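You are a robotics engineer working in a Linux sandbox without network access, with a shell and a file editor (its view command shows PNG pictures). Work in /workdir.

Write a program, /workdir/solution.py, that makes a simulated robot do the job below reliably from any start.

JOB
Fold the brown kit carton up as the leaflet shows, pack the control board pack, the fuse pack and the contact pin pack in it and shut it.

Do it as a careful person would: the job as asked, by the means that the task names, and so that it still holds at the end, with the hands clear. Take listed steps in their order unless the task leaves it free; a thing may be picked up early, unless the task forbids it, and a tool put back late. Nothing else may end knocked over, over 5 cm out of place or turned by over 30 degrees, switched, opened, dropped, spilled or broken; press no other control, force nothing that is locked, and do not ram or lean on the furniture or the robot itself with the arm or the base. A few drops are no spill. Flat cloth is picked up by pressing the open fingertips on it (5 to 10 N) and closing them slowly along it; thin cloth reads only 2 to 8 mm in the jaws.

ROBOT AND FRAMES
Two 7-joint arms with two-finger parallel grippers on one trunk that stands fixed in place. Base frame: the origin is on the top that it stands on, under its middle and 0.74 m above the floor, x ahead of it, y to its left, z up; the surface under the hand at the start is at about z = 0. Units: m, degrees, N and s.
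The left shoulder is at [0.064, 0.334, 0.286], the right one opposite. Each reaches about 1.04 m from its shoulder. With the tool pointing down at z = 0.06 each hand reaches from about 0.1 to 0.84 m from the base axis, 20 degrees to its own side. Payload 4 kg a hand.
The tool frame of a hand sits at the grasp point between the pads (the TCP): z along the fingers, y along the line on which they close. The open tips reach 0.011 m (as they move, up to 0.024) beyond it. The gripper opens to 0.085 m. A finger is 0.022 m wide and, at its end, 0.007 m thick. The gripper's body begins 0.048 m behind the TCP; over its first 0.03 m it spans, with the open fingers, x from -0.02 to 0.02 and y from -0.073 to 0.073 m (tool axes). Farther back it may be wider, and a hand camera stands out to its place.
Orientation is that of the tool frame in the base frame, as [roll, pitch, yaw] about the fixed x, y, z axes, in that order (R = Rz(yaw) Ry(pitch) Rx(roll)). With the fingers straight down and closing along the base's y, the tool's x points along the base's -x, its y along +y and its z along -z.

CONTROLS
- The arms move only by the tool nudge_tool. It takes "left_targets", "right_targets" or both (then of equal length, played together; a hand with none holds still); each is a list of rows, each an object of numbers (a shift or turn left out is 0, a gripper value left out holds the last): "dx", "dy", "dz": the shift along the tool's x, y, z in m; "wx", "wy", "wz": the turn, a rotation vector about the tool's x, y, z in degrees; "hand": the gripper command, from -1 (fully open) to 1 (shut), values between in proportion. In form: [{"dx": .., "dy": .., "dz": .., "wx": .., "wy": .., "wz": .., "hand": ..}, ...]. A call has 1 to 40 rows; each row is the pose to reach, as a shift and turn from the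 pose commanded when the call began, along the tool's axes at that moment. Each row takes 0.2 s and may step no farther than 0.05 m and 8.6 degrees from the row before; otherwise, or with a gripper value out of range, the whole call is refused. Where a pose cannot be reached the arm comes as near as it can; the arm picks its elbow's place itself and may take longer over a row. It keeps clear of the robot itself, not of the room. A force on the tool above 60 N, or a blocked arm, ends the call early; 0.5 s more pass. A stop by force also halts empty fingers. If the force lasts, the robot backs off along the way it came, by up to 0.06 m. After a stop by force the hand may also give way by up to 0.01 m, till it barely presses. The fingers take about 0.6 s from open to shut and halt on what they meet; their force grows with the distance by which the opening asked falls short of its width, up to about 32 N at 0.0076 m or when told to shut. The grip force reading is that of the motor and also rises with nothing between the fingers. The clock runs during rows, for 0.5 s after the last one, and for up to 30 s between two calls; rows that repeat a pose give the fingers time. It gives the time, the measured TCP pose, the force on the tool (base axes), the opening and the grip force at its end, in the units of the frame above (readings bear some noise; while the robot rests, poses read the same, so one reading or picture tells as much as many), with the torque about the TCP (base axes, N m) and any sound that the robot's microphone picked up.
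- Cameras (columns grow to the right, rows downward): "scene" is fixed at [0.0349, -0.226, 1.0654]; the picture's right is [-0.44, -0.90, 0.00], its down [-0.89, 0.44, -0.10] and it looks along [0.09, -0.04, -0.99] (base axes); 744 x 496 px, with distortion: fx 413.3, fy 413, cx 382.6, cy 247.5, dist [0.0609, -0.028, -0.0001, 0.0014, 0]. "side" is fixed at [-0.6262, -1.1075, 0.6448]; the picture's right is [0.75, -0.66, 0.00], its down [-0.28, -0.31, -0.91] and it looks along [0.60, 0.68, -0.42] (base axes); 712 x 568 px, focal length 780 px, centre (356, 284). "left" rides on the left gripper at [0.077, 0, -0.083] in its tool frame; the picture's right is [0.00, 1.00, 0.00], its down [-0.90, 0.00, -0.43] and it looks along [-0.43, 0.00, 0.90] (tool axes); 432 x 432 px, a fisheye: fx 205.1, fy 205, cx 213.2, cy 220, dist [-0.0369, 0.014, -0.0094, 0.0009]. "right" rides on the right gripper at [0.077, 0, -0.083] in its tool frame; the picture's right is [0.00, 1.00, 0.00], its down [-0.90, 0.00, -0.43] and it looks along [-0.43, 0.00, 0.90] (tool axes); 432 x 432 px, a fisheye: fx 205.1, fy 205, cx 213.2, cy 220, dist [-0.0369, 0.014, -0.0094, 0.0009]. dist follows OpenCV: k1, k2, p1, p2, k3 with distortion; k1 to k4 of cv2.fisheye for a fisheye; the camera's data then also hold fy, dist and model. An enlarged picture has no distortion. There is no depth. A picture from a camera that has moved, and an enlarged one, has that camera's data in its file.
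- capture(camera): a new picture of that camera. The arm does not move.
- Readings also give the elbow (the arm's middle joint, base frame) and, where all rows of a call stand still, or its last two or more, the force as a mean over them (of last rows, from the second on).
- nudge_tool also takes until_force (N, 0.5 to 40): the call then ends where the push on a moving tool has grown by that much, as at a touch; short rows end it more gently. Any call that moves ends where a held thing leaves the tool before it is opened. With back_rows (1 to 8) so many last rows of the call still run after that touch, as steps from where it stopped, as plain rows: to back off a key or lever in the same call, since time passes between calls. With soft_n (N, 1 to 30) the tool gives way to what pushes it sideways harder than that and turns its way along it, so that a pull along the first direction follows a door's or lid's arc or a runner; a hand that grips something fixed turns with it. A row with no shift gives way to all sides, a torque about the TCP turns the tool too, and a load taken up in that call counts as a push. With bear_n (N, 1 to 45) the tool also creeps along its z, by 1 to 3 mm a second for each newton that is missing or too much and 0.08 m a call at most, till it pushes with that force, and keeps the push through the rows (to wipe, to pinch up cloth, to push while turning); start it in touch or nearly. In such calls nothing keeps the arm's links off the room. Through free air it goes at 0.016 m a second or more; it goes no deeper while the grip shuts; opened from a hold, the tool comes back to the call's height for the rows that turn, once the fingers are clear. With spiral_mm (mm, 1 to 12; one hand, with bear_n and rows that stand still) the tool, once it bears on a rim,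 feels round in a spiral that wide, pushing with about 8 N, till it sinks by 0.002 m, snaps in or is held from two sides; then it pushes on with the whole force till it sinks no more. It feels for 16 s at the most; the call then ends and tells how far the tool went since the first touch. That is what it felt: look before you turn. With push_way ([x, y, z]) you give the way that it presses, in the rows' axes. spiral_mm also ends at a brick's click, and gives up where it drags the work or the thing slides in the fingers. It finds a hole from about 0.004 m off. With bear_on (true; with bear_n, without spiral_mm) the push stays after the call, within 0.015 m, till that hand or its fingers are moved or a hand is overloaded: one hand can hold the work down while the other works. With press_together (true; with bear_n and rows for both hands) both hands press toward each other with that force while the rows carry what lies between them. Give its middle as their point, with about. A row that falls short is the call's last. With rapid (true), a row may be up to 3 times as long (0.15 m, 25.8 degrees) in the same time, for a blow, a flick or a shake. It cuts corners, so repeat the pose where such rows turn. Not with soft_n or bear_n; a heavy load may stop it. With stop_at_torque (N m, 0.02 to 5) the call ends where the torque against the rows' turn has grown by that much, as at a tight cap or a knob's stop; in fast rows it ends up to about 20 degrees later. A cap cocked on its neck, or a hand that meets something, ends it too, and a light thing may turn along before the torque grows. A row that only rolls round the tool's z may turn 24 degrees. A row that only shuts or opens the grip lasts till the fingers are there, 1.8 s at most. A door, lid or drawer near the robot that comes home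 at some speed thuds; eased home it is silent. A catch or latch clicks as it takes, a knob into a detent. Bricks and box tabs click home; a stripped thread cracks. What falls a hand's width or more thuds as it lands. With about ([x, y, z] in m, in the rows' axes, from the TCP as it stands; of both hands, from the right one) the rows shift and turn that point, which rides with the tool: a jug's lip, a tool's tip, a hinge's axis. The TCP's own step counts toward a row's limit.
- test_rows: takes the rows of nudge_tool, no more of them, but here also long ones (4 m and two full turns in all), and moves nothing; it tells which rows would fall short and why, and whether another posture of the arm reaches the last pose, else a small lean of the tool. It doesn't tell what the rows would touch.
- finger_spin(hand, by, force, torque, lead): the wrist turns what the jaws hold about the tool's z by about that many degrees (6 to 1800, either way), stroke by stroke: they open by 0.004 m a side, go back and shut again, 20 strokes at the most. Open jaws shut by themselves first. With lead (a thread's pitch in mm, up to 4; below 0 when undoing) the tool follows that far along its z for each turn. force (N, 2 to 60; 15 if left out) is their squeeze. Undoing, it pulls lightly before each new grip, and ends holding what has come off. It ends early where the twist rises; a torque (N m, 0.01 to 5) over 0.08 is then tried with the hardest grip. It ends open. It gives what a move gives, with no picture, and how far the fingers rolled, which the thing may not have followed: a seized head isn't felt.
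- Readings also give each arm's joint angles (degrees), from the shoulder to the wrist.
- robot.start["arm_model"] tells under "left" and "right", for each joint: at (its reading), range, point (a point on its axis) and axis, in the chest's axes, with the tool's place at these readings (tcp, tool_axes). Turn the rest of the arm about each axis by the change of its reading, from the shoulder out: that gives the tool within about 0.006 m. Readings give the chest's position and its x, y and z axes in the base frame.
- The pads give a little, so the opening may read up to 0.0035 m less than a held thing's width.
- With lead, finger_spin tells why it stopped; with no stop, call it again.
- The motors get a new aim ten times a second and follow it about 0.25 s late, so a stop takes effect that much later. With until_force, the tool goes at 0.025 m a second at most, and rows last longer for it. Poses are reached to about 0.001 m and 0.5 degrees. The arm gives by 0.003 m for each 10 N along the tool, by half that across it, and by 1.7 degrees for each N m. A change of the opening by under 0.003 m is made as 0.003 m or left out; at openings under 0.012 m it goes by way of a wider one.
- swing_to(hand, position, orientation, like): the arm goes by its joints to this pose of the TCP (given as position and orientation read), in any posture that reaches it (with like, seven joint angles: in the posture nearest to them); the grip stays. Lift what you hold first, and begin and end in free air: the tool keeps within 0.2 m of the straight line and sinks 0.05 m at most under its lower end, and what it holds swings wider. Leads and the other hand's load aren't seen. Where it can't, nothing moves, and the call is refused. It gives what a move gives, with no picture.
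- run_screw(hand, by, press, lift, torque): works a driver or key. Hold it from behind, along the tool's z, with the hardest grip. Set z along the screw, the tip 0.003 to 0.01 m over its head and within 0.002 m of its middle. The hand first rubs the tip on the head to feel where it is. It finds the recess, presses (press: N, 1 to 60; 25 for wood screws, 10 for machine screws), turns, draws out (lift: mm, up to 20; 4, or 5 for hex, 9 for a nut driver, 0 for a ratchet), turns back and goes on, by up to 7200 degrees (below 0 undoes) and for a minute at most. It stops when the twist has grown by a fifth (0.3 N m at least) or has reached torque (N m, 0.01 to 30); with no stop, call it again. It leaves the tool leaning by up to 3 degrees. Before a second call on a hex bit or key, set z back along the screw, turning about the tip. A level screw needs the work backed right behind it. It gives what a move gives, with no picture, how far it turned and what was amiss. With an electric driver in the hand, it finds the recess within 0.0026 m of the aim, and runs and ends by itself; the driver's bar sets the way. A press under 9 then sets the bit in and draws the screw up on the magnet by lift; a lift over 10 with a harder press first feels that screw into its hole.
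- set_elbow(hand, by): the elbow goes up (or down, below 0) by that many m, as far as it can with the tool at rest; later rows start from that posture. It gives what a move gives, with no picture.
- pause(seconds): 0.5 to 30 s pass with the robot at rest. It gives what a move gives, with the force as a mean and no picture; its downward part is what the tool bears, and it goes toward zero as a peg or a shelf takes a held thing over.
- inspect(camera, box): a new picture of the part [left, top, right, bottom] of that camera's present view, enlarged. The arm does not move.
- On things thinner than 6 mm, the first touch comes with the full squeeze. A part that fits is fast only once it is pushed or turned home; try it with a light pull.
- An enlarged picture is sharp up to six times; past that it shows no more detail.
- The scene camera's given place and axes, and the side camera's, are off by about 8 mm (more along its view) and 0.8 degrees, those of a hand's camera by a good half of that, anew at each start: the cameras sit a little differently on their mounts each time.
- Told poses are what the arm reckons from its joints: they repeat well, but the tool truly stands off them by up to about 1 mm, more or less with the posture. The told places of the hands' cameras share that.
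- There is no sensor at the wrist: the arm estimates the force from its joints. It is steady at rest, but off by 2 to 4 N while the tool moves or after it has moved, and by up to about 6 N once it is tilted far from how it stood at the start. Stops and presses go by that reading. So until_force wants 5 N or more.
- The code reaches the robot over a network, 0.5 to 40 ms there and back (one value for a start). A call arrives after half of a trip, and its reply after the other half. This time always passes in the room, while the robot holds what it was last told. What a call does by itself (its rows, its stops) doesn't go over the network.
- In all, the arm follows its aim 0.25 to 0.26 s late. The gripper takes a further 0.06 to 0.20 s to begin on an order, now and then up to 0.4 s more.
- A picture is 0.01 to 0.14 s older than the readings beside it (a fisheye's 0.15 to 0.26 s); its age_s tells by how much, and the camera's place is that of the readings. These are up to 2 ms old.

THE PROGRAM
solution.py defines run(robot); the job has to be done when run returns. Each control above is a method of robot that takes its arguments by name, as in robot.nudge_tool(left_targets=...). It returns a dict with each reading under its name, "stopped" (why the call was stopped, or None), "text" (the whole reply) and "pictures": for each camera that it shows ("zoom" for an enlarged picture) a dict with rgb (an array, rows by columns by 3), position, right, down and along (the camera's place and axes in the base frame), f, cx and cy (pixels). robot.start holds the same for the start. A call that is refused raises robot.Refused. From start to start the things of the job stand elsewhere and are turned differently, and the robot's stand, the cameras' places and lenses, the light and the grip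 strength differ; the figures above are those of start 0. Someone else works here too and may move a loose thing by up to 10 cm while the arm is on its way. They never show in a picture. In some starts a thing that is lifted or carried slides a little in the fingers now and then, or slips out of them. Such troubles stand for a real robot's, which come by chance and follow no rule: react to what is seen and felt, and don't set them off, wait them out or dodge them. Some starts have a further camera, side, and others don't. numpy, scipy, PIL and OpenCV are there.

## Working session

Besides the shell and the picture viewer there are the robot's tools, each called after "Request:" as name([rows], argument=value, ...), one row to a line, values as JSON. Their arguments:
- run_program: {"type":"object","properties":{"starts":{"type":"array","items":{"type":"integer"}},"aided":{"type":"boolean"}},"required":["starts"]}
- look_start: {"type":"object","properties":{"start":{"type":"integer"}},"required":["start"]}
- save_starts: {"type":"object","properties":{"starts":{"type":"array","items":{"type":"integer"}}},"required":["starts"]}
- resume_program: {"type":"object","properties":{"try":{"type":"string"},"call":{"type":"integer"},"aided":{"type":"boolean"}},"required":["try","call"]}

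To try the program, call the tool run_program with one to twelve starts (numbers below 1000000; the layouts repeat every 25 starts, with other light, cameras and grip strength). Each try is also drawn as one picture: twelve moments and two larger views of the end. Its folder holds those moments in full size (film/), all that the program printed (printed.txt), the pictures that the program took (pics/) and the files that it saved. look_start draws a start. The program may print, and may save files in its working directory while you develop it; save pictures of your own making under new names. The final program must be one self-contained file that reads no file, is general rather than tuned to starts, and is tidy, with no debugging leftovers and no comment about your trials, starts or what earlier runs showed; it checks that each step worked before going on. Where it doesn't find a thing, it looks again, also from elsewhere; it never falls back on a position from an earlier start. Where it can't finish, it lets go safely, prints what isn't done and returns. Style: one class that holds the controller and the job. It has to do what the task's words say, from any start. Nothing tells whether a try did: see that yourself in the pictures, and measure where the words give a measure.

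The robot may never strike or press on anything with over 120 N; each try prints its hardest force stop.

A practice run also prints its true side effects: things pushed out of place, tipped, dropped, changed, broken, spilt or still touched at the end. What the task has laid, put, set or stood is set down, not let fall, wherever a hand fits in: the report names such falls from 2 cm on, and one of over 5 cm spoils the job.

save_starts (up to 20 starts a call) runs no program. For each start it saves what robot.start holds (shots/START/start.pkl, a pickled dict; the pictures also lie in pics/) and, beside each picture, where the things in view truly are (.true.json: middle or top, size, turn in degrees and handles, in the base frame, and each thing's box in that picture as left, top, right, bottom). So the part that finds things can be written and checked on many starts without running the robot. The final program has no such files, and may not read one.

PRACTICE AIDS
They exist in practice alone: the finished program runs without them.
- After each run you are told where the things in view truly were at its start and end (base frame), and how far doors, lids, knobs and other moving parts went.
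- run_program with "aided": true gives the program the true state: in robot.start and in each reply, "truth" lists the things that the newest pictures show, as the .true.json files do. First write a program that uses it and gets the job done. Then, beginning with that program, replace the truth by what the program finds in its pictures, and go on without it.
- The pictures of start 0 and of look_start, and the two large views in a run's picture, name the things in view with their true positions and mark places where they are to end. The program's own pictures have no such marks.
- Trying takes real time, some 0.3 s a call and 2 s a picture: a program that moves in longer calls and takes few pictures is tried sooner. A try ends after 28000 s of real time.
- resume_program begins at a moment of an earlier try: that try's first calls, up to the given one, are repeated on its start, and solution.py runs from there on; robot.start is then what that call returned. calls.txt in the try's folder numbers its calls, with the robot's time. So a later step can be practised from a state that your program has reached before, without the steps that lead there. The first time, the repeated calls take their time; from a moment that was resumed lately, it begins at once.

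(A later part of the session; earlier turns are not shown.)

```bash
cd /workdir; cat dev/p2_vision.py
```

```text
    # ------------------------------------------------------------------ pictures

    def view_of(self, camera, picture):
        """Sorts a picture's pixels by colour, once the camera's cast, which the table shows, is taken out."""
        red, green, blue = cv2.split(cv2.GaussianBlur(picture["rgb"].astype(np.float32), (0, 0), 0.6) + 4)
        reddish, bluish = np.log(red / green), np.log(blue / green)
        table = (reddish < -0.17) & (np.abs(bluish) < 0.2) & (green > 45)
        if table.sum() > 3000:
            self.casts[camera] = (np.median(reddish[table]) + 0.38, np.median(bluish[table]) - 0.02, np.median(green[table]))
        to_red, to_blue, light = self.casts.get(camera, (0.0, 0.0, 115.0))
        reddish, bluish = reddish - to_red, bluish - to_blue
        kinds = np.select(
            [green < 0.22 * light, (reddish > 0.14) & (bluish > -0.06), (reddish < -0.25) & (bluish < -0.17),
             (reddish < -0.12) & (bluish > 0.19), reddish < -0.2, ((reddish > 0.06) | (red > 245)) & (bluish < -0.19),
             (np.abs(reddish) < 0.12) & (np.abs(bluish) < 0.16) & (green > 1.1 * light)],
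            [UNKNOWN, PINK, GREEN, BLUE, TABLE, BROWN, WHITE], UNKNOWN).astype(np.uint8)
        pose = frame(np.column_stack([picture[axis] for axis in ("right", "down", "along")]), picture["position"])
        lens = {key: picture[key] for key in ("f", "fy", "cx", "cy", "dist", "model") if key in picture}
        view = View(camera, pose, lens, picture["rgb"].astype(np.float32), kinds)
        balls = np.concatenate([self.mounts, *(np.column_stack([self.balls_now(hand), RADII]) for hand in HANDS)])
        offsets, robot = balls[:, :3] - pose[:3, 3], np.zeros_like(kinds)
        for pixel, depth, radius in zip(self.pixels(view, balls[:, :3]), offsets @ pose[:3, 2], balls[:, 3]):
            if depth > 0.12:
                cv2.circle(robot, np.clip(pixel, -2000, 2000).astype(int), int(lens["f"] * (radius + 0.02) / depth), 1, -1)
        kinds[(kinds == WHITE) & (robot > 0)] = BY_ARM
        return view

    def look(self, *cameras):
        return [self.view_of(camera, self.robot.capture(camera=camera)["pictures"][camera]) for camera in cameras]

    def pixels(self, view, points, error=None):
        """Where points show in a view, given how far its camera sits off its told pose."""
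        error = self.camera_errors[view.camera] if error is None else error
        axes = view.pose[:3, :3] @ Rotation.from_rotvec(error[3:]).as_matrix()
        local = (points - apply(view.pose, error[:3])) @ axes
        lens, k = view.lens, view.lens.get("dist", (0,) * 5)
        if lens.get("model") == "fisheye":
            radius = np.hypot(local[..., :1], local[..., 1:2]) + 1e-9
            angle = np.arctan2(radius, local[..., 2:])
            flat = local[..., :2] / radius * angle * np.polyval([*k[::-1], 1], np.minimum(angle, 1.15) ** 2)
        else:
            flat = local[..., :2] / np.maximum(local[..., 2:], 0.01)
            square = np.minimum((flat ** 2).sum(-1, keepdims=True), 1.5)
            skew = np.array([k[3], k[2]])
            flat = flat * (np.polyval([k[4], k[1], k[0], 1], square) + 2 * (flat @ skew)[..., None]) + square * skew
        return flat * (lens["f"], lens.get("fy", lens["f"])) + (lens["cx"], lens["cy"])

    def kinds_at(self, view, points):
        return sample(view.kinds, self.pixels(view, points))

    def search(self, views, probes, seeds, yaws, pitch):
        """Places a thing on the table. A probe is some of its points and what each kind of pixel counts there.

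        Starts at the seeds, `pitch` apart, with all the yaws. Gives the best pose and its score per point and view.
        """
        points = np.concatenate([probe for probe, _ in probes])
        gains = np.array([[gain.get(kind, 0) for kind in KINDS] for probe, gain in probes for _ in probe], np.float32)
        tries = np.array([(x, y, yaw) for (x, y) in seeds[:, :2] for yaw in yaws])
        steps = np.array(list(product((0, -1, 1), repeat=3))) * (pitch, pitch, yaws[1] - yaws[0])
        for finer in range(6):
            stride = 1 + int(len(tries) * len(points) // 600000)
            some, angles = np.arange(0, len(points), stride), np.radians(tries[:, 2:])
            x, y, z = points[some].T
            placed = np.stack(np.broadcast_arrays(tries[:, :1] + np.cos(angles) * x - np.sin(angles) * y,
                                                  tries[:, 1:2] + np.sin(angles) * x + np.cos(angles) * y, z), -1)
            scores = np.mean([gains[some, self.kinds_at(view, placed)].mean(1) for view in views], axis=0)
            best = tries[np.argsort(-scores)[:6 if finer else 20]]
            tries = (best[:, None] + steps / 2 ** (finer + 1)).reshape(-1, 3)
        return on_table(*best[0]), scores.max()

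    def seeds(self, views, kind, height, pitch, least=0.02):
        """Places on the table, `pitch` apart, round which at least this share of a view is of the kind."""
        stride = int(round(pitch / CELL))
        seen = np.max([self.kinds_at(view, MAP + height * UP) == kind for view in views], axis=0)
        share = cv2.blur(seen.astype(np.float32), (4 * stride + 1,) * 2)
        return MAP[::stride, ::stride][share[::stride, ::stride] > least]

    # ------------------------------------------------------------------ finding things

    def find_carton(self, views):
        """Looks for the carton, as it is folded now, all over the table. Tells whether it is in view."""
        upright, angles = frame(self.carton[:3, :3], CARD / 2 * UP), self.angles
        probes = [(self.carton_points(upright)[::3], {BROWN: 1, TABLE: -1.5})]
        seeds, found = self.seeds(views, BROWN, 0.02, 0.02, 0.15), [(15, self.carton)]
        for first in range(0, 360, 60) if len(seeds) else ():
            self.carton = self.search(views, probes, seeds, np.arange(first, first + 60, 10), 0.02)[0] @ upright
            agreeing = self.fit(views, (0.02, 0.01, 0.005), {})
            self.angles = angles
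            found.append((agreeing / (1 + 10 * self.mismatch(views)), self.carton))
        best = max(found, key=lambda pair: pair[0])
        self.carton = best[1]
        return best is not found[0]

    def find_pack(self, name, views):
        """Looks for a white label in a border of the pack's colour. Tells whether it is in view."""
        kind, (length, width, height) = PACKS[name][:2]
        ground = {TABLE: -1, BROWN: -1}
        probes = [(border(rectangle(length - 0.004, width - 0.004, height), 0.003), {kind: 1.5, **ground}),
                  (border(rectangle(0.74 * length, 0.72 * width, height), 0.003), {WHITE: 1, BY_ARM: 1, kind: 0.3, **ground}),
                  (border(rectangle(length + 0.005, width + 0.005, height), 0.004), {TABLE: 0.5, BROWN: 0.5, WHITE: -0.5})]
        best = (None, 0.45)
        for view in views:
            seeds = self.seeds([view], kind, height, 0.01, 0.04)
            if len(seeds):
                found = self.search([view], probes, seeds, np.arange(0, 180, 20), 0.01)
                best = max(best, found, key=lambda pair: pair[1])
        if best[0] is None:
            return False
        reversed_ = abs(turn_between(self.packs.get(name, best[0]), best[0])) > 90
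        self.packs[name] = shifted(best[0], 0, 0, 180 * reversed_)
        return True

    def seek_pack(self, name):
        """Looks for a pack from above, then with the arms out of the way, then from near by all over the table."""
        found = self.find_pack(name, self.look("scene"))
        if not found:
            self.clear_view()
            found = self.find_pack(name, self.look(*self.camera_errors))
        for y, x in product((0, 0.3, -0.3, 0.55, -0.55), (0.25, 0.0)):
            found = found or self.find_pack(name, self.look_from(HANDS, np.array([x, y, 0]), range(0, 360, 45), 0.25))
        if not found:
            raise Stuck(f"the {name} is not to be seen")
        self.update_obstacles()

    def find_leaflet(self, views):
        """The leaflet is white with brown drawings. It stands beyond the carton or behind it, and faces it."""
        views = [view._replace(kinds=view.kinds * ~cv2.dilate(self.cover(view, self.carton, self.angles)[0], None, iterations=4).astype(bool))
                 for view in views]
        middle = LEAFLET.mean(0) * (1, 1, 0)
        face, foot = LEAFLET - middle, np.linspace((-0.015, -0.22, 0), (-0.015, 0.22, 0), 16) - middle
        probes = [(fill(face, 0.05), {WHITE: 0.6, BROWN: 2, TABLE: -2}), (border(face * 0.98, 0.04), {WHITE: 1, BROWN: -1, TABLE: -2}),
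                  (np.concatenate([foot, *(np.linspace(*face[side] * (1, 1.07, 1), 8) for side in ([0, 3], [1, 2]))]), {TABLE: 2, WHITE: -1})]
        seeds = self.seeds(views, BROWN, 0.13, 0.03, 0.01)
        beyond = seeds[:, 0] > self.carton[0, 3]
        found = [self.search(views, probes, some, np.arange(-40, 41, 10) + facing, 0.03)
                 for some, facing in ((seeds[beyond], 0), (seeds[~beyond], 180)) if len(some)]
        if found:
            self.leaflet = apply(max(found, key=lambda pair: pair[1])[0], fill(face, 0.015))

    def map_table(self, views):
        """Marks where the table is bare. The rest of it is taken to bear something low, unless the carton or a pack lies there."""
        for view in views:
            near = np.linalg.norm(MAP[..., :2] - view.pose[:2, 3], axis=-1) < 2.2 * view.pose[2, 3]
            self.bare |= (distance_in(distance_in(near & (self.kinds_at(view, MAP) == TABLE)) < 0.012) < 0.012)
        top = np.zeros(MAP.shape[:2], np.uint8)
        corners = cv2.boxPoints(cv2.minAreaRect(np.argwhere(self.bare)[:, ::-1].astype(np.float32)))
        self.inland = distance_in(cv2.fillConvexPoly(top, np.round(corners).astype(np.int32), 1))
        away = np.ones(MAP.shape[:2], bool)
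        away[cells(np.concatenate([self.carton_points(), *(self.pack_points(name) for name in self.packs)]))] = False
        self.bare |= (distance_in(away) < 0.025) & (self.inland > 0)
        taken = distance_in(distance_in(~self.bare & (self.inland > 0.01)) < 0.012) < 0.012
        self.open = distance_in(~taken)
        self.clutter = MAP[::2, ::2][(taken & (MAP[..., 0] > 0.14))[::2, ::2]] + 0.02 * UP

    # ------------------------------------------------------------------ following the carton

    def cover(self, view, pose, angles):
        """The pixels that the carton covers in a view; and there the outlines of each panel's two faces."""
        faces = np.array([-UP, UP])[:, None] * CARD / 2
        points = np.concatenate([apply(pose @ panel_pose(name, angles), outline + faces) for name, outline in OUTLINES.items()], axis=1)
        outlines = np.split(self.pixels(view, points), np.cumsum([len(outline) for outline in OUTLINES.values()])[:-1], axis=1)
        covered = np.zeros(view.kinds.shape, np.uint8)
        for face in (face for both in outlines for face in both):
            cv2.fillPoly(covered, [np.round(16 * np.clip(face, -2000, 2000)).astype(np.int32)], 1, shift=4)
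        return covered, outlines

    def mismatch(self, views, angles=None):
        """Table seen where the carton should be and card seen beside it, as a share of the card seen on it."""
        right = wrong = 0.0
        for view in views:
            covered = self.cover(view, self.carton, angles or self.angles)[0]
            beside = cv2.dilate(covered, None, iterations=25) > cv2.dilate(covered, None, iterations=2)
            weight = 1 / (covered.sum() + 3000)
            right += weight * (view.kinds[covered > 0] == BROWN).sum()
            wrong += weight * ((view.kinds[cv2.erode(covered, None, iterations=2) > 0] == TABLE).sum() + (view.kinds[beside] == BROWN).sum())
        return (wrong + 0.001) / (right + 0.001)

    def edges(self, view, pose, angles, reach):
        """Pairs points of the carton's silhouette with the nearest change from card to background within `reach` m.

        For each: its panel's number, its place in the blank, the way outward in the picture and the pixel of the change.
        """
        covered, outlines = self.cover(view, pose, angles)
        runs = np.concatenate([np.roll(both[0], -1, axis=0) - np.roll(both[0], 1, axis=0) for both in outlines])
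        straight = np.concatenate([np.linalg.norm(np.diff(unit(np.diff([np.roll(outline, k, axis=0) for k in (-1, 0, 1)], axis=0)), axis=0)[0],
                                                  axis=1) < 0.05 for outline in OUTLINES.values()])
        usable = np.tile(straight & (np.linalg.norm(runs, axis=1) > 1.5), 2)
        normal = unit(np.concatenate([runs, -runs])[usable, ::-1] * (1, -1))
        panel = np.tile(np.repeat(np.arange(len(outlines)), [both.shape[1] for both in outlines]), 2)[usable]
        place = np.tile(np.concatenate(list(OUTLINES.values())), (2, 1))[usable]
        lower, upper = np.tile(np.concatenate(outlines, axis=1), (1, 2, 1))[:, usable]
        face = np.sign(((upper - lower) * normal).sum(1))[:, None]
        pixel, place = np.where(face > 0, upper, lower), place + face * CARD / 2 * UP
        outer = ~sample(covered, pixel[:, None] + np.array([1.6, 3, 5])[:, None] * normal[:, None]).any(1)
        if not outer.any():
            return panel[:0], place[:0], normal[:0], pixel[:0]
        panel, place, normal, pixel = panel[outer], place[outer], normal[outer], pixel[outer]
        along = np.arange(-36, 36.1, 0.5)
        kinds = sample(view.kinds, pixel[:, None] + along[:, None] * normal[:, None])
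        card, ground = kinds == BROWN, (kinds == TABLE) | (kinds == WHITE)
        scale = view.lens["f"] / np.linalg.norm(apply(pose, place * (1, 0.5, 1)) - view.pose[:3, 3], axis=1)
        good = (card & np.roll(card, 4, axis=1) & ~np.roll(card, -1, axis=1) & np.roll(ground, -6, axis=1) & np.roll(ground, -9, axis=1)
                & (np.abs(along) < np.clip(reach * scale + 1, 2, 29)[:, None]))
        found = good.any(1)
        panel, place, normal = panel[found], place[found], normal[found]
        pixel = pixel[found] + (along[np.where(good[found], np.abs(along), np.inf).argmin(1), None] + 0.5) * normal
        for _ in range(2 * found.any()):
            colours = sample(view.colours, pixel[:, None] + np.linspace(-3, 3, 13)[:, None] * normal[:, None])
            inside, outside = unit(colours[:, :2].mean(1) + 1), colours[:, -2:].mean(1)
            apart_from_card = outside - inside * (outside * inside).sum(1, keepdims=True)
            share = np.einsum("nkc,nc->nk", colours[:, 2:-2], apart_from_card) / ((apart_from_card ** 2).sum(1, keepdims=True) + 1)
            pixel = pixel + 4.5 * np.clip(0.5 - share.mean(1, keepdims=True), -0.4, 0.4) * normal
        return panel, place, normal, pixel

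    def fit(self, views, reaches, doubts, calibrate=False):
        """Adjusts the carton's pose and angles, and if asked the cameras' errors, to the edges in these views.

        `doubts` tells by how many degrees an angle may be off. Gives how many edge points agree.
        """
        cameras = list(self.camera_errors) if calibrate else []
        spread = np.r_[0.02, 0.02, 6, [doubts.get(name, 2.5 if abs(self.angles.get(name, 0)) > 5 else 0.5) for name in PANELS],
                       [0.005, 0.005, 0.007, 0.011, 0.011, 0.011] * len(cameras)]

        def unpack(values):
            values = values * spread
            angles = {name: self.angles.get(name, 0) + change for name, change in zip(PANELS, values[3:])}
            errors = {camera: self.camera_errors[camera] + change for camera, change in zip(cameras, values[3 + len(PANELS):].reshape(-1, 6))}
            return shifted(self.carton, *values[:3]), angles, errors

        def misses(values):
            pose, angles, errors = unpack(values)
            poses = np.array([pose @ panel_pose(name, angles) for name in PANELS])
            return np.concatenate([((self.pixels(view, np.einsum("nij,nj->ni", poses[panel, :3, :3], place) + poses[panel, :3, 3],
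                                                 errors.get(view.camera)) - pixel) * normal).sum(1)
                                   for view, (panel, place, normal, pixel) in zip(views, pairs)])

        values, told = np.zeros(len(spread)), dict(self.camera_errors)
        for reach in reaches:
            pose, angles, errors = unpack(values)
            self.camera_errors = {**told, **errors}
            pairs = [self.edges(view, pose, angles, reach) for view in views]
            self.camera_errors = told
            miss = misses(values)
            effect = np.column_stack([(misses(values + 0.01 * step) - miss) / 0.01 for step in np.eye(len(values))])
            change = np.zeros(len(values))
            for _ in range(8):
                weight = 0.25 / (1 + ((miss + effect @ change) / max(0.7, 200 * reach)) ** 2)
                change = -np.linalg.solve(effect.T @ (weight[:, None] * effect) + np.eye(len(values)), effect.T @ (weight * miss) + values)
            values = values + change
        agreeing = int((np.abs(misses(values)) < 1.5).sum())
        self.carton, self.angles, errors = unpack(values)
        self.camera_errors = {**told, **errors}
        return agreeing

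    def follow(self, views, folded):
        """Brings the carton's pose up to date, with the creases that were just folded. Tells whether the views bear it out."""
        pose, angles = self.carton, self.angles
        for _ in range(4):
            last = self.carton
            self.fit(views, (0.02, 0.012), {})
            self.angles = angles
            if apart(self.carton, last) < 0.003:
                break
        for name in folded:
            def doubt(angle):
                return self.mismatch(views, {**angles, name: angle}) + abs(angle - angles[name]) / 9000

            self.angles = {**self.angles, name: min([angles[name], *range(-24, 110, 8)], key=doubt)}
        agreeing = self.fit(views, (0.012, 0.006, 0.003, 0.002), dict.fromkeys(folded, 7))
        if agreeing > 25 and self.mismatch(views) < 0.04:
            return True
        self.carton, self.angles = pose, angles
        return False

    def track(self, cameras=HANDS, folded=()):
        """Looks where the carton is now; if these cameras do not show that, with more and from farther away."""
        views = self.look(*cameras)
        if not self.follow(views, folded):
            views += self.look(*(camera for camera in self.camera_errors if camera not in cameras))
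            if not self.follow(views, folded) and not (self.find_carton(views) and self.follow(views, folded)):
                self.clear_view()
                views = self.look(*self.camera_errors)
                if not self.find_carton(views):
                    raise Stuck("the carton is not to be seen")
                if not self.follow(views, folded) and not self.follow(views, [name for name in PANELS if self.angles.get(name, 0) > 5]):
                    raise Stuck("the carton does not look as it should")
        self.update_obstacles()

    # ------------------------------------------------------------------ the first look

    def clear_view(self):
        """Takes both arms out to their sides."""
        self.unpin()
        for hand in HANDS:
            self.park(hand, np.tile([0.3, 0.0, 0.5], (1, len(RADII), 1)))

    def look_from(self, hands, target, yaws, height):
        """Takes a hand's camera to where it looks at the target, and gives what it sees."""
        moves = []
        for hand, yaw, lean, x, y in product(hands, yaws, (0, 18, -18), (-0.06, 0, 0.06, 0.14), (-0.1, 0, 0.1)):
            closing = turn(UP, yaw)[:, 1]
            step = Step(frame(tool_axes(closing, lean * np.cross(closing, UP)), (target[0] + x, target[1] + y, height)), self.aim[hand].width)
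            eye, way = apply(step.pose, (0.077, 0, -0.083)), step.pose[:3, :3] @ (-0.2, 0, 1)
            moves.append(Move(hand, [step], (np.linalg.norm(eye - way * eye[2] / way[2] - target) / 0.1) ** 2, None))
        for plan in self.plans(moves, slack=-0.015)[:2]:
            self.make_way(plan)
            if self.travel(plan.move.hand, plan.joints[0]):
                return self.look(plan.move.hand)
        return []

    def take_stock(self, views):
        self.find_leaflet(views)
        for name in PACKS:
            self.find_pack(name, views)
        self.map_table(views)
        self.update_obstacles()

    def calibrate(self):
        """The flat blank, seen from all round, tells how each camera sits. Gives the views; none if the blank was moved."""
        scene = self.look("scene")
        if not self.find_carton(scene):
            return []
        by_scene, close = self.carton, []
        for hand in HANDS:
            for yaw, height in ((0, 0.13), (90, 0.2), (180, 0.13), (270, 0.2)):
                close += self.look_from([hand], self.at(0, 0.04), (yaw, yaw - 25, yaw + 25), height)
        self.clear_view()
        scene += self.look("scene")
        self.fit(scene[1:], (0.02, 0.008, 0.004), {})
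        if np.abs(self.carton - by_scene)[:3, 3].max() > 0.004 or self.mismatch(scene) > 0.15 or not self.find_carton(close):
            return []
        self.camera_errors["scene"] = self.camera_errors["scene"] + np.r_[(self.carton - by_scene)[:3, 3] @ scene[0].pose[:3, :3], 0, 0, 0]
        self.fit(scene + close, (0.015, 0.008, 0.004, 0.003, 0.002), {}, calibrate=True)
        self.angles = dict.fromkeys(PANELS, 0.0)
        return scene + close if self.mismatch(close) < 0.04 else []

    def survey(self):
        views = [self.view_of("scene", self.robot.start["pictures"]["scene"])]
        if self.find_carton(views):
            self.find_leaflet(views)
            self.update_obstacles()
        self.play({hand: [moved(self.aim[hand], 0.05 * UP)] for hand in HANDS})
        self.clear_view()
        views += self.look("scene")
        if self.find_carton(views[1:]):
            self.find_leaflet(views)
            self.update_obstacles()
        for _ in range(3):
            more = self.calibrate()
            if more:
                if self.across[0] < 0:
                    self.carton = self.carton @ np.diag([-1, 1, 1, 1])
                return self.take_stock(views + more)
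        raise Stuck("the flat carton is not to be seen")
```

```bash
cd /workdir; sed -n 1,360p dev/p3_job.py
```

```text
    # ------------------------------------------------------------------ the carton's frame

    def at(self, u, v, height=CARD / 2):
        return apply(self.carton, (u, v, height - CARD / 2))

    @property
    def across(self):
        return self.carton[:3, 0]

    @property
    def lengthwise(self):
        return self.carton[:3, 1]

    def crease(self, name, offset=0.0):
        """A point of a panel's crease, the way outward and the way up from it when unfolded."""
        panel = PANELS[name]
        pose = self.carton @ panel_pose(panel.parent, self.angles)
        return apply(pose, panel.crease + offset * np.abs(np.cross(panel.way, UP))), pose[:3, :3] @ panel.way, pose[:3, 2]

    def closings(self):
        return self.across, -self.across, self.lengthwise, -self.lengthwise

    def slanted(self, axes, degrees):
        """These tool axes with the wrist leaning across the carton, to its far side."""
        return turn(np.cross(UP, self.across), degrees) @ axes

    # ------------------------------------------------------------------ pinning the carton down

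    def pins(self, *spots):
        """Shut fingertips bear on the flat card at one of these spots (u, v, cost), if the table is under it."""
        moves, spots = [], [spot for spot in spots if self.inland[cells(self.at(*spot[:2]))] > 0.02]
        leans = [np.zeros(3)] + [size * turn(UP, bearing) @ self.across for size in (16, 30) for bearing in range(0, 360, 45)]
        for closing, lean in product(self.closings(), leans):
            axes = tool_axes(closing, lean)
            for (u, v, cost), hand in product(spots, HANDS):
                down = tip_at(self.at(u, v, CARD) - tip_corner(axes, -UP), axes)
                moves.append(Move(hand, [moved(down, 0.085 * UP), down], cost + (np.linalg.norm(lean) / 45) ** 2, (u, v, 0.014)))
        return moves

    def rim_pins(self, places, closings):
        """The fingertips, leaning outward, bear on the outer edge of the rim and leave the opening free."""
        moves, out = [], -self.lengthwise
        for u, hand, closing, lean, slant in product(places, HANDS, closings, (28, 36), (0, 14, 26)):
            axes = self.slanted(tool_axes(closing, lean * out), slant)
            down = self.corner_at(self.at(u, -0.072, 0.0555), axes)
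            moves.append(Move(hand, [moved(down, 0.05 * UP), down], (slant / 25) ** 2 - lean / 50, (u, -0.078, 0.008)))
        return moves

    def corner_at(self, point, axes):
        """Shut fingertips that lean out over the front wall, with the middle of their upper edge at this point."""
        edge = max((FINGER_WIDTH / 2 * axes[:, 0], FINGER_THICK * axes[:, 1]), key=lambda half: abs(unit(half) @ self.lengthwise))
        return tip_at(point - edge * np.sign(edge @ self.lengthwise), axes)

    def pin(self, move):
        hand, down, depth = move.hand, self.corrected(move.steps[-1]), move.tag[2]
        self.play({hand: [moved(down, 0.012 * UP)]}, 0.025)
        self.pinning = (hand, move.tag)
        if not self.play({hand: [moved(down, -depth * UP)]}, 0.006) or not depth - 0.006 < self.lag(hand)[2] < depth + 0.004:
            self.unpin()
            raise Stuck("a fingertip did not come down on the card")

    def unpin(self):
        if self.pinning:
            hand, self.pinning = self.pinning[0], None
            self.rise(hand)

    def rise(self, hand, height=0.09):
        now = self.aim[hand]
        self.play({hand: [moved(now, max(0.015, height - tip_of(now)[2]) * UP)]}, 0.025)

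    def pair(self, works, without=()):
        """The best way for both arms to do one of the works: (cost, the working arm's plan, the pinning arm's plan).

        There is no plan for the pinning arm if it can stay as it is.
        """
        best = (np.inf, None, None)
        for work in works:
            self.update_obstacles((*without, *work.moving))
            plans = [plan for plan in self.plans(work.moves) if plan.cost < best[0] - 0.5]
            self.update_obstacles(without)
            if plans and self.pinning and any(self.pinning[1] == pin.tag for pin in work.pins):
                holder = self.balls_now(self.pinning[0])
                cost, plan = self.best_beside(plans, OTHER[self.pinning[0]], [holder], best[0])
                if plan and self.clearance(holder, 0.005) > 0:
                    best = (cost, plan, None)
            if plans and best[0] > plans[0].cost + 1:
                hands = {OTHER[plan.move.hand] for plan in plans}
                fresh = self.best_pair(plans, self.plans([pin for pin in work.pins if pin.hand in hands], slack=0.005))
                best = fresh if fresh[0] < best[0] - 0.5 else best
        self.update_obstacles()
        return best

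    def stage(self, plan, pin):
        """Pins the carton and brings the other hand to the start of its move. Tells whether all is ready for it."""
        self.planned = self.carton
        if pin:
            self.unpin()
            self.take_up(pin, plan)
            self.track()
            if apart(self.carton, self.planned) > 0.015:
                return False
            self.pin(pin.move)
        elif not self.travel(plan.move.hand, plan.joints[0], plan.move.steps[0].width):
            return False
        self.track()
        return apart(self.carton, self.planned) < 0.015

    def corrected(self, step):
        """A planned step, moved along with what the carton has moved since."""
        return Step(self.carton @ np.linalg.inv(self.planned) @ step.pose, step.width)

    def perform(self, hand, strokes, shift=0.0):
        for stroke in strokes:
            self.do(hand, Stroke(*stroke), shift)

    def do(self, hand, stroke, shift=0.0):
        if not self.play({hand: [moved(self.corrected(step), shift) for step in stroke.steps]}, stroke.pace):
            raise Stuck("a hand was stopped on its way")
        if stroke.hold:
            self.note(self.robot.pause(seconds=stroke.hold))

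    # ------------------------------------------------------------------ folding a panel that lies flat

    def nose_at(self, point, out, axes):
        """The shut fingertips with their lower front edge at this point, facing against `out`."""
        corner = tip_corner(axes, -out - UP)
        return tip_at(point - corner - UP * (tip_corner(axes, -UP)[2] - corner[2]), axes)

    def lift_grips(self, out):
        """Ways to hold the shut fingers against a cut edge, with what each costs."""
        along = np.cross(out, UP)
        for sign, lean in product((1, -1), (4, 14, 24)):
            yield tool_axes(sign * along, -lean * out), lean / 40
            yield tool_axes(sign * out, -lean * out), lean / 40 + 3
            for slant in (-10, 10):
                yield tool_axes(sign * out, slant * along - lean * out), lean / 40 + 4

    def lift_strokes(self, crease, out, length, axes, gap=0.009):
        """The fingertips bear on a panel's cut edge and lift it a little by friction; then they bear on it anew."""
        def nose(radius, degrees):
            return self.nose_at(crease + turn(np.cross(out, UP), degrees) @ (radius * out - 0.002 * UP), out, axes)

        down, touch = nose(length + gap, 0), nose(length - 0.008, 0)
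        short = [nose(length - 0.009, a) for a in np.linspace(5, 31, 6)]
        return [([moved(down, 0.09 * UP), moved(down, 0.012 * UP)], 0.025), ([down, touch], 0.005), (short, 0.006, 3),
                ([moved(short[-1], 0.024 * out), moved(down, 0.008 * UP), down, nose(length - 0.005, 0)], 0.008)]

    def lift(self, name, move):
        """Plays a move that begins with lift strokes. A flat panel's edge is found by feel, and must come along."""
        hand, (approach, touch, short, again, *rest) = move.hand, move.tag
        out = self.carton[:3, :3] @ PANELS[name].way
        self.perform(hand, [approach])
        if self.angles.get(name, 0) > 12:
            return self.perform(hand, [(again.steps[2:], again.pace), *rest])
        shift = np.zeros(3)
        for wanted, height in ((0.0055, 0), (0.006, 0.0013), (0.0065, 0.0005), (0.005, 0.002), (0.0075, -0.0005)):
            shift = np.array([*shift[:2], height])
            self.perform(hand, [touch], shift)
            for _ in range(5):
                missing = wanted - self.lag(hand) @ out
                if abs(missing) < 0.001:
                    break
                shift = shift - 1.2 * missing * out
                self.perform(hand, [(touch.steps[-1:], 0.005)], shift)
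            self.perform(hand, [short], shift)
            if self.lag(hand) @ out > 0.0025:
                return self.perform(hand, [again, *rest], shift)
            self.perform(hand, [(again.steps[:2], 0.02)], shift)
        self.rise(hand)
        raise Stuck("the edge of a panel does not come up")

    def flat_work(self, name, length, angle, offset, spots):
        """Shut fingers carry a panel past upright and hold it there, so that it springs back to where it is wanted."""
        moves = []
        crease, out, up = self.crease(name, offset)
        points = [crease + turn(np.cross(out, up), a) @ ((length - 0.009) * out - CARD / 2 * up)
                  for a in np.linspace(6, angle, int(angle / 6))]
        for axes, cost in self.lift_grips(out):
            arc = [self.nose_at(point, out, axes) for point in points]
            back = arc[:int(len(arc) * 0.45):-2]
            strokes = self.lift_strokes(crease, out, length, axes) + [(arc, 0.008, 6), (back + [moved(back[-1], 0.06 * UP)], 0.02)]
            moves += [move_of(hand, strokes, 5 * abs(offset) + cost) for hand in HANDS]
        return Work(moves, self.pins(*spots), [other for other in PANELS if name in (other, PANELS[other].parent)])

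    def side_works(self, name):
        sign = PANELS[name].way[0]
        return (self.flat_work(name, 0.048, 162, v, [(-sign * 0.02, v, 0), (-sign * 0.06, v, 0)]) for v in (0, -0.045, 0.045))

    def wing_works(self, name):
        u = -PANELS[name].way[0] * 0.05
        return [self.flat_work(name, 0.040, 155, 0, [(u, 0.21, 0), (u, 0.18, 1), (u, 0.24, 1)])]

    def flap_works(self, name):
        return (self.flat_work(name, 0.0394, 102, u, [(u, 0.05, 0), (u, 0.15, 0), (u, 0, 0.3)]) for u in (0, -0.04, 0.04))

    # ------------------------------------------------------------------ the ears

    def ear_works(self, name):
        """Shut fingers sweep an ear round its upright crease, well past square, with their knuckles above the walls."""
        moves = []
        crease, out, up = self.crease(name)
        inward, side = unit(up * (1, 1, 0)), self.crease(PANELS[name].parent)[0]
        hinge = side + out * (out @ (crease - side)) - 0.0012 * inward
        leans = [np.zeros(3), 12 * inward, 12 * out, 22 * inward, 14 * (inward - out), 14 * (inward + out)]
        for closing, lean in product(self.closings(), leans):
            axes = tool_axes(closing, lean)
            knuckle = 0.02 * abs(axes[2, 1]) + 0.012 * abs(axes[2, 0]) + 0.041 * (1 + axes[2, 2])

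            def against(degrees, height):
                fold = turn(np.cross(out, inward), degrees)
                push, height = fold @ inward, height + knuckle
                overhang = max(0.0, push @ axes[:, 2] / axes[2, 2]) * (0.046 - height)
                return tip_at(hinge + height * UP + 0.042 * fold @ out - (CARD / 2 + overhang) * push - tip_corner(axes, push) * (1, 1, 0), axes)

            arc = [against(*pair) for pair in np.linspace((-56, 0.02), (145, 0.012), 21)]
            back = [against(*pair) for pair in np.linspace((130, 0.011), (70, 0.006), 5)]
            strokes = [([moved(arc[0], 0.08 * UP), arc[0]], 0.025), (arc, 0.015, 5), (back + [moved(back[-1], 0.08 * UP)], 0.02)]
            moves += [move_of(hand, strokes, (np.linalg.norm(lean) / 16) ** 2) for hand in HANDS]
        return [Work(moves, self.pins(*((u, v, 0) for u in (-0.03, 0.03) for v in (-0.045, 0.045)), (0, 0.1, 0.2), (0, -0.1, 0.2)))]

    # ------------------------------------------------------------------ the front wall

    def front_pins(self):
        return self.pins((0, 0.09, 0), (0, 0.05, 0.3), (0, 0.15, 0.5))

    def inner_wall(self, wall, roll):
        """With the front wall and the roll at these angles: the inner wall's outer face at its crease,
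        the way along it and the way out of it."""
        rim = np.interp(roll, (0, 20, 110, 180), (0, 10, 20, 65))
        pose = self.carton @ panel_pose("inner", {"front": wall, "rim": rim, "inner": roll - rim})
        return apply(pose, PANELS["inner"].crease - CARD / 2 * UP), -pose[:3, 1], -pose[:3, 2]

    def bend_works(self, _):
        """Shut fingers bend the inner wall's own crease. They bear toward it all the way, which spares the rim's."""
        moves, out = [], -self.lengthwise
        for hand, (axes, cost) in product(HANDS, self.lift_grips(out)):
            arc = []
            for roll in np.linspace(14, 120, 21):
                crease, along, normal = self.inner_wall(0, roll)
                below = np.interp(roll, (45, 100, 135), (0.008, 0.014, 0.018))
                arc.append(self.nose_at(crease + 0.04 * along + below * (axes[:, 2] if normal @ axes[:, 2] > 0 else -along), out, axes))
            back = arc[-2:8:-2]
            moves.append(move_of(hand, self.lift_strokes(self.at(0, -0.128), out, 0.0482, axes)
                                 + [(arc, 0.008, 2), (back + [moved(back[-1], 0.01 * out + 0.05 * UP)], 0.015)], cost))
        return [Work(moves, self.front_pins(), FRONT)]

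    def front_works(self, _):
        """Shut fingers lift the front wall by the corner that the bent inner wall makes, and stand it up against the ears."""
        moves = []
        crease, out, up = self.crease("front")
        points = [crease + turn(np.cross(out, up), a) @ (np.interp(a, (30, 80), (0.047, 0.038)) * out - CARD / 2 * up)
                  for a in np.linspace(6, 90, 15)]
        for hand, (axes, cost) in product(HANDS, self.lift_grips(out)):
            arc = [self.nose_at(point, out, axes) for point in points]
            back = arc[:5:-2]
            moves.append(move_of(hand, self.lift_strokes(crease, out, 0.056, axes, 0.045) + [
                (arc, 0.008, 5), (back + [moved(back[-1], 0.02 * out), moved(back[-1], 0.02 * out + 0.07 * UP)], 0.02)], cost))
        return [Work(moves, self.front_pins(), FRONT)]

    def roll_works(self, _):
        """The back of the shut fingers rolls the inner wall over the ears; then their knuckle bears on the rim
        while their tips push the wall home, so that its tabs drop into the slots."""
        moves, out = [], -self.lengthwise
        path = [(40, 45), (51, 60), (58, 68), (65, 76), (72, 84), (77, 92), (81, 100), (84, 108), (86, 116), (88, 124),
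                (89, 132), (90, 140), (90, 148), (90, 156), (90, 164), (90, 172)]
        for hand, sign, slant in product(HANDS, (1, -1), (0, -10, 10)):
            def leaning(degrees):
                return turn(np.cross(out, UP), degrees) @ tool_axes(sign * out, slant * self.across)

            def tips(*places):
                return [tip_at(self.at(0, v, height), leaning(lean)) for lean, v, height in places]

            arc, axes = [], leaning(4)
            for wall, roll in path:
                crease, along, normal = self.inner_wall(wall, roll)
                back = 0.004 * (normal + axes[:, 2]) + 0.0075 * np.clip(normal @ axes[:, 1] / 0.4, -1, 1) * axes[:, 1]
                arc.append(tip_at(crease + np.interp(roll, (100, 172), (0.03, 0.036)) * along + back, axes))
            moves.append(move_of(hand, [
                ([moved(arc[0], 0.04 * UP), arc[0]], 0.025), (arc[:7], 0.008), (arc[7:], 0.005),
                (tips((4, -0.060, 0.015), (4, -0.065, 0.014), (4, -0.065, 0.001), (8, -0.068, 0.001), (8, -0.068, -0.004)), 0.003),
                (tips((8, -0.068, 0), (14, -0.074, 0)), 0.002), (tips((14, -0.074, -0.01)), 0.003),
                (tips((8, -0.062, 0.008), (8, -0.05, 0.022), (4, -0.05, 0.062), (0, -0.069, 0.062)), 0.02),
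                (tips((0, -0.069, 0.035)), 0.005), (tips((0, -0.069, 0.1)), 0.02)], (slant / 12) ** 2))
        return [Work(moves, self.front_pins(), FRONT)]

    def roll(self, _, move):
        hand, (*rolling, slide, press, clear, seat, away) = move.hand, move.tag
        self.perform(hand, rolling)
        self.sounds.clear()
        for deeper in (0, 0.002, 0.004):
            self.perform(hand, [slide, press], -deeper * self.lengthwise)
            if self.sounds:
                return self.perform(hand, [clear, seat, away])
        self.perform(hand, [clear, away])
        raise Stuck("the tabs of the front wall do not click into their slots")

    # ------------------------------------------------------------------ the back wall and the lid

    def lid_works(self, _):
        """A hand pinches a wing and swings back wall and lid up in one piece."""
        moves, out, now = [], self.lengthwise, self.angles["back"] + 0.55 * self.angles["lid"]
        for side, hand, sign, first, last in product((1, -1), HANDS, (1, -1), (20, 0, -20), (-36, -50)):
            def holding(angle, width=0.0):
                axes = tool_axes(sign * self.across, np.interp(angle, (0, 95), (first, last)) * out)
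                pose = self.carton @ panel_pose("lid", {"back": angle, "lid": -0.02 * angle})
                return tip_at(apply(pose, (side * 0.086, 0.182, 0.026)) + 0.012 * axes[:, 2], axes, width)

            down, free = holding(now, 0.03), holding(84, 0.02)
            moves.append(move_of(hand, [
                ([moved(down, 0.07 * UP), down], 0.025), ([holding(now)], 0.01), ([holding(a) for a in np.linspace(now + 6, 94, 15)], 0.015, 5),
                ([holding(84)], 0.02), ([free], 0.01), ([moved(free, -0.05 * free.pose[:3, 2])], 0.025)], 1.5 - (first - last) / 50))
        return [Work(moves, self.rim_pins((0, -0.045, 0.045), self.closings()), LID)]

    def shut_work(self, u):
        """One open finger carries the lid over, drawing it forward, which keeps the back wall up.
        Then the hand slides back till its other finger stands behind the back wall, and presses the lid home."""
        moves, out, now = [], self.lengthwise, (self.angles["back"], self.angles["lid"])

        def on_lid(back, lid, reach):
            pose = self.carton @ panel_pose("lid", {"back": back, "lid": lid})
            return apply(pose, PANELS["lid"].crease + (u, reach, -CARD / 2)), pose[:3, 2]

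        for hand, sign, slant in product(HANDS, (1, -1), (0, 13, 24)):
            def leaning(degrees):
                return self.slanted(tool_axes(sign * out, degrees * out), slant)

            def pressing(lid, reach, lean, back=90):
                point, push = on_lid(back, lid, reach)
                return tip_at(point - open_tip(leaning(lean), -out, push), leaning(lean), WIDE)

            def caging(lid, lean, gap=0.0):
                step, along = pressing(lid, 0.08, lean), on_lid(90, lid, 1)[0] - on_lid(90, lid, 0)[0]
                rear = tip_of(step) + WIDE / 2 * sign * step.pose[:3, 1] - self.at(0, 0.0785 + gap)
                return moved(step, -along * (rear @ out) / (along @ out))

            axes = leaning(19)
            if sum(now) < 75:
                over = [tip_at(on_lid(back, lid, 0.1446)[0] + below * axes[:, 2] + (WIDE / 2 + 0.0115) * sign * axes[:, 1], axes, WIDE)
                        for back, lid, below in np.linspace((now[0] - 10, now[1], 0.034), (84, 8, 0.026), 7)]
                over += [pressing(lid, 0.115, 19) for lid in (15, 25, 35, 45, 53, 60, 65)]
            else:
                over = [pressing(lid, 0.115, 19, back) for back, lid in np.linspace(np.minimum(now, (85, 55)) - 8, (90, 65), 8)]
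            start = moved(over[0], 0.02 * out)
            moves.append(move_of(hand, [
                ([moved(start, 0.06 * UP), start], 0.025), (over, 0.012),
                ([caging(65, 19, 0.009), caging(65, 31, 0.009), caging(64, 31)], 0.006),
                ([caging(68, 29), caging(73, 27), caging(78, 24)], 0.004), ([caging(82, 22), caging(87, 19), caging(91.5, 17)], 0.004, 4),
                ([caging(86, 17, 0.004), moved(caging(86, 17, 0.004), 0.08 * UP)], 0.008)], (slant / 20) ** 2 + 8 * abs(u)))
        return Work(moves, self.rim_pins((u,), self.closings()[:2]), LID)

    def shut_works(self, _):
        return (self.shut_work(u) for u in (0.03, 0, 0.045))

    def tuck_strokes(self, u, pinning):
        """The pinning hand leaves the rim, folds the flap in with the edge of its fingertips, goes down with it
        and draws back. It goes a little farther than the flap, since both hands give."""
        lean = np.degrees(np.arctan2(pinning[:, 2] @ self.lengthwise, -pinning[2, 2]))
        axes = turn(np.cross(UP, self.lengthwise), lean - 13) @ pinning

        def on_flap(lid, flap, reach, farther):
```

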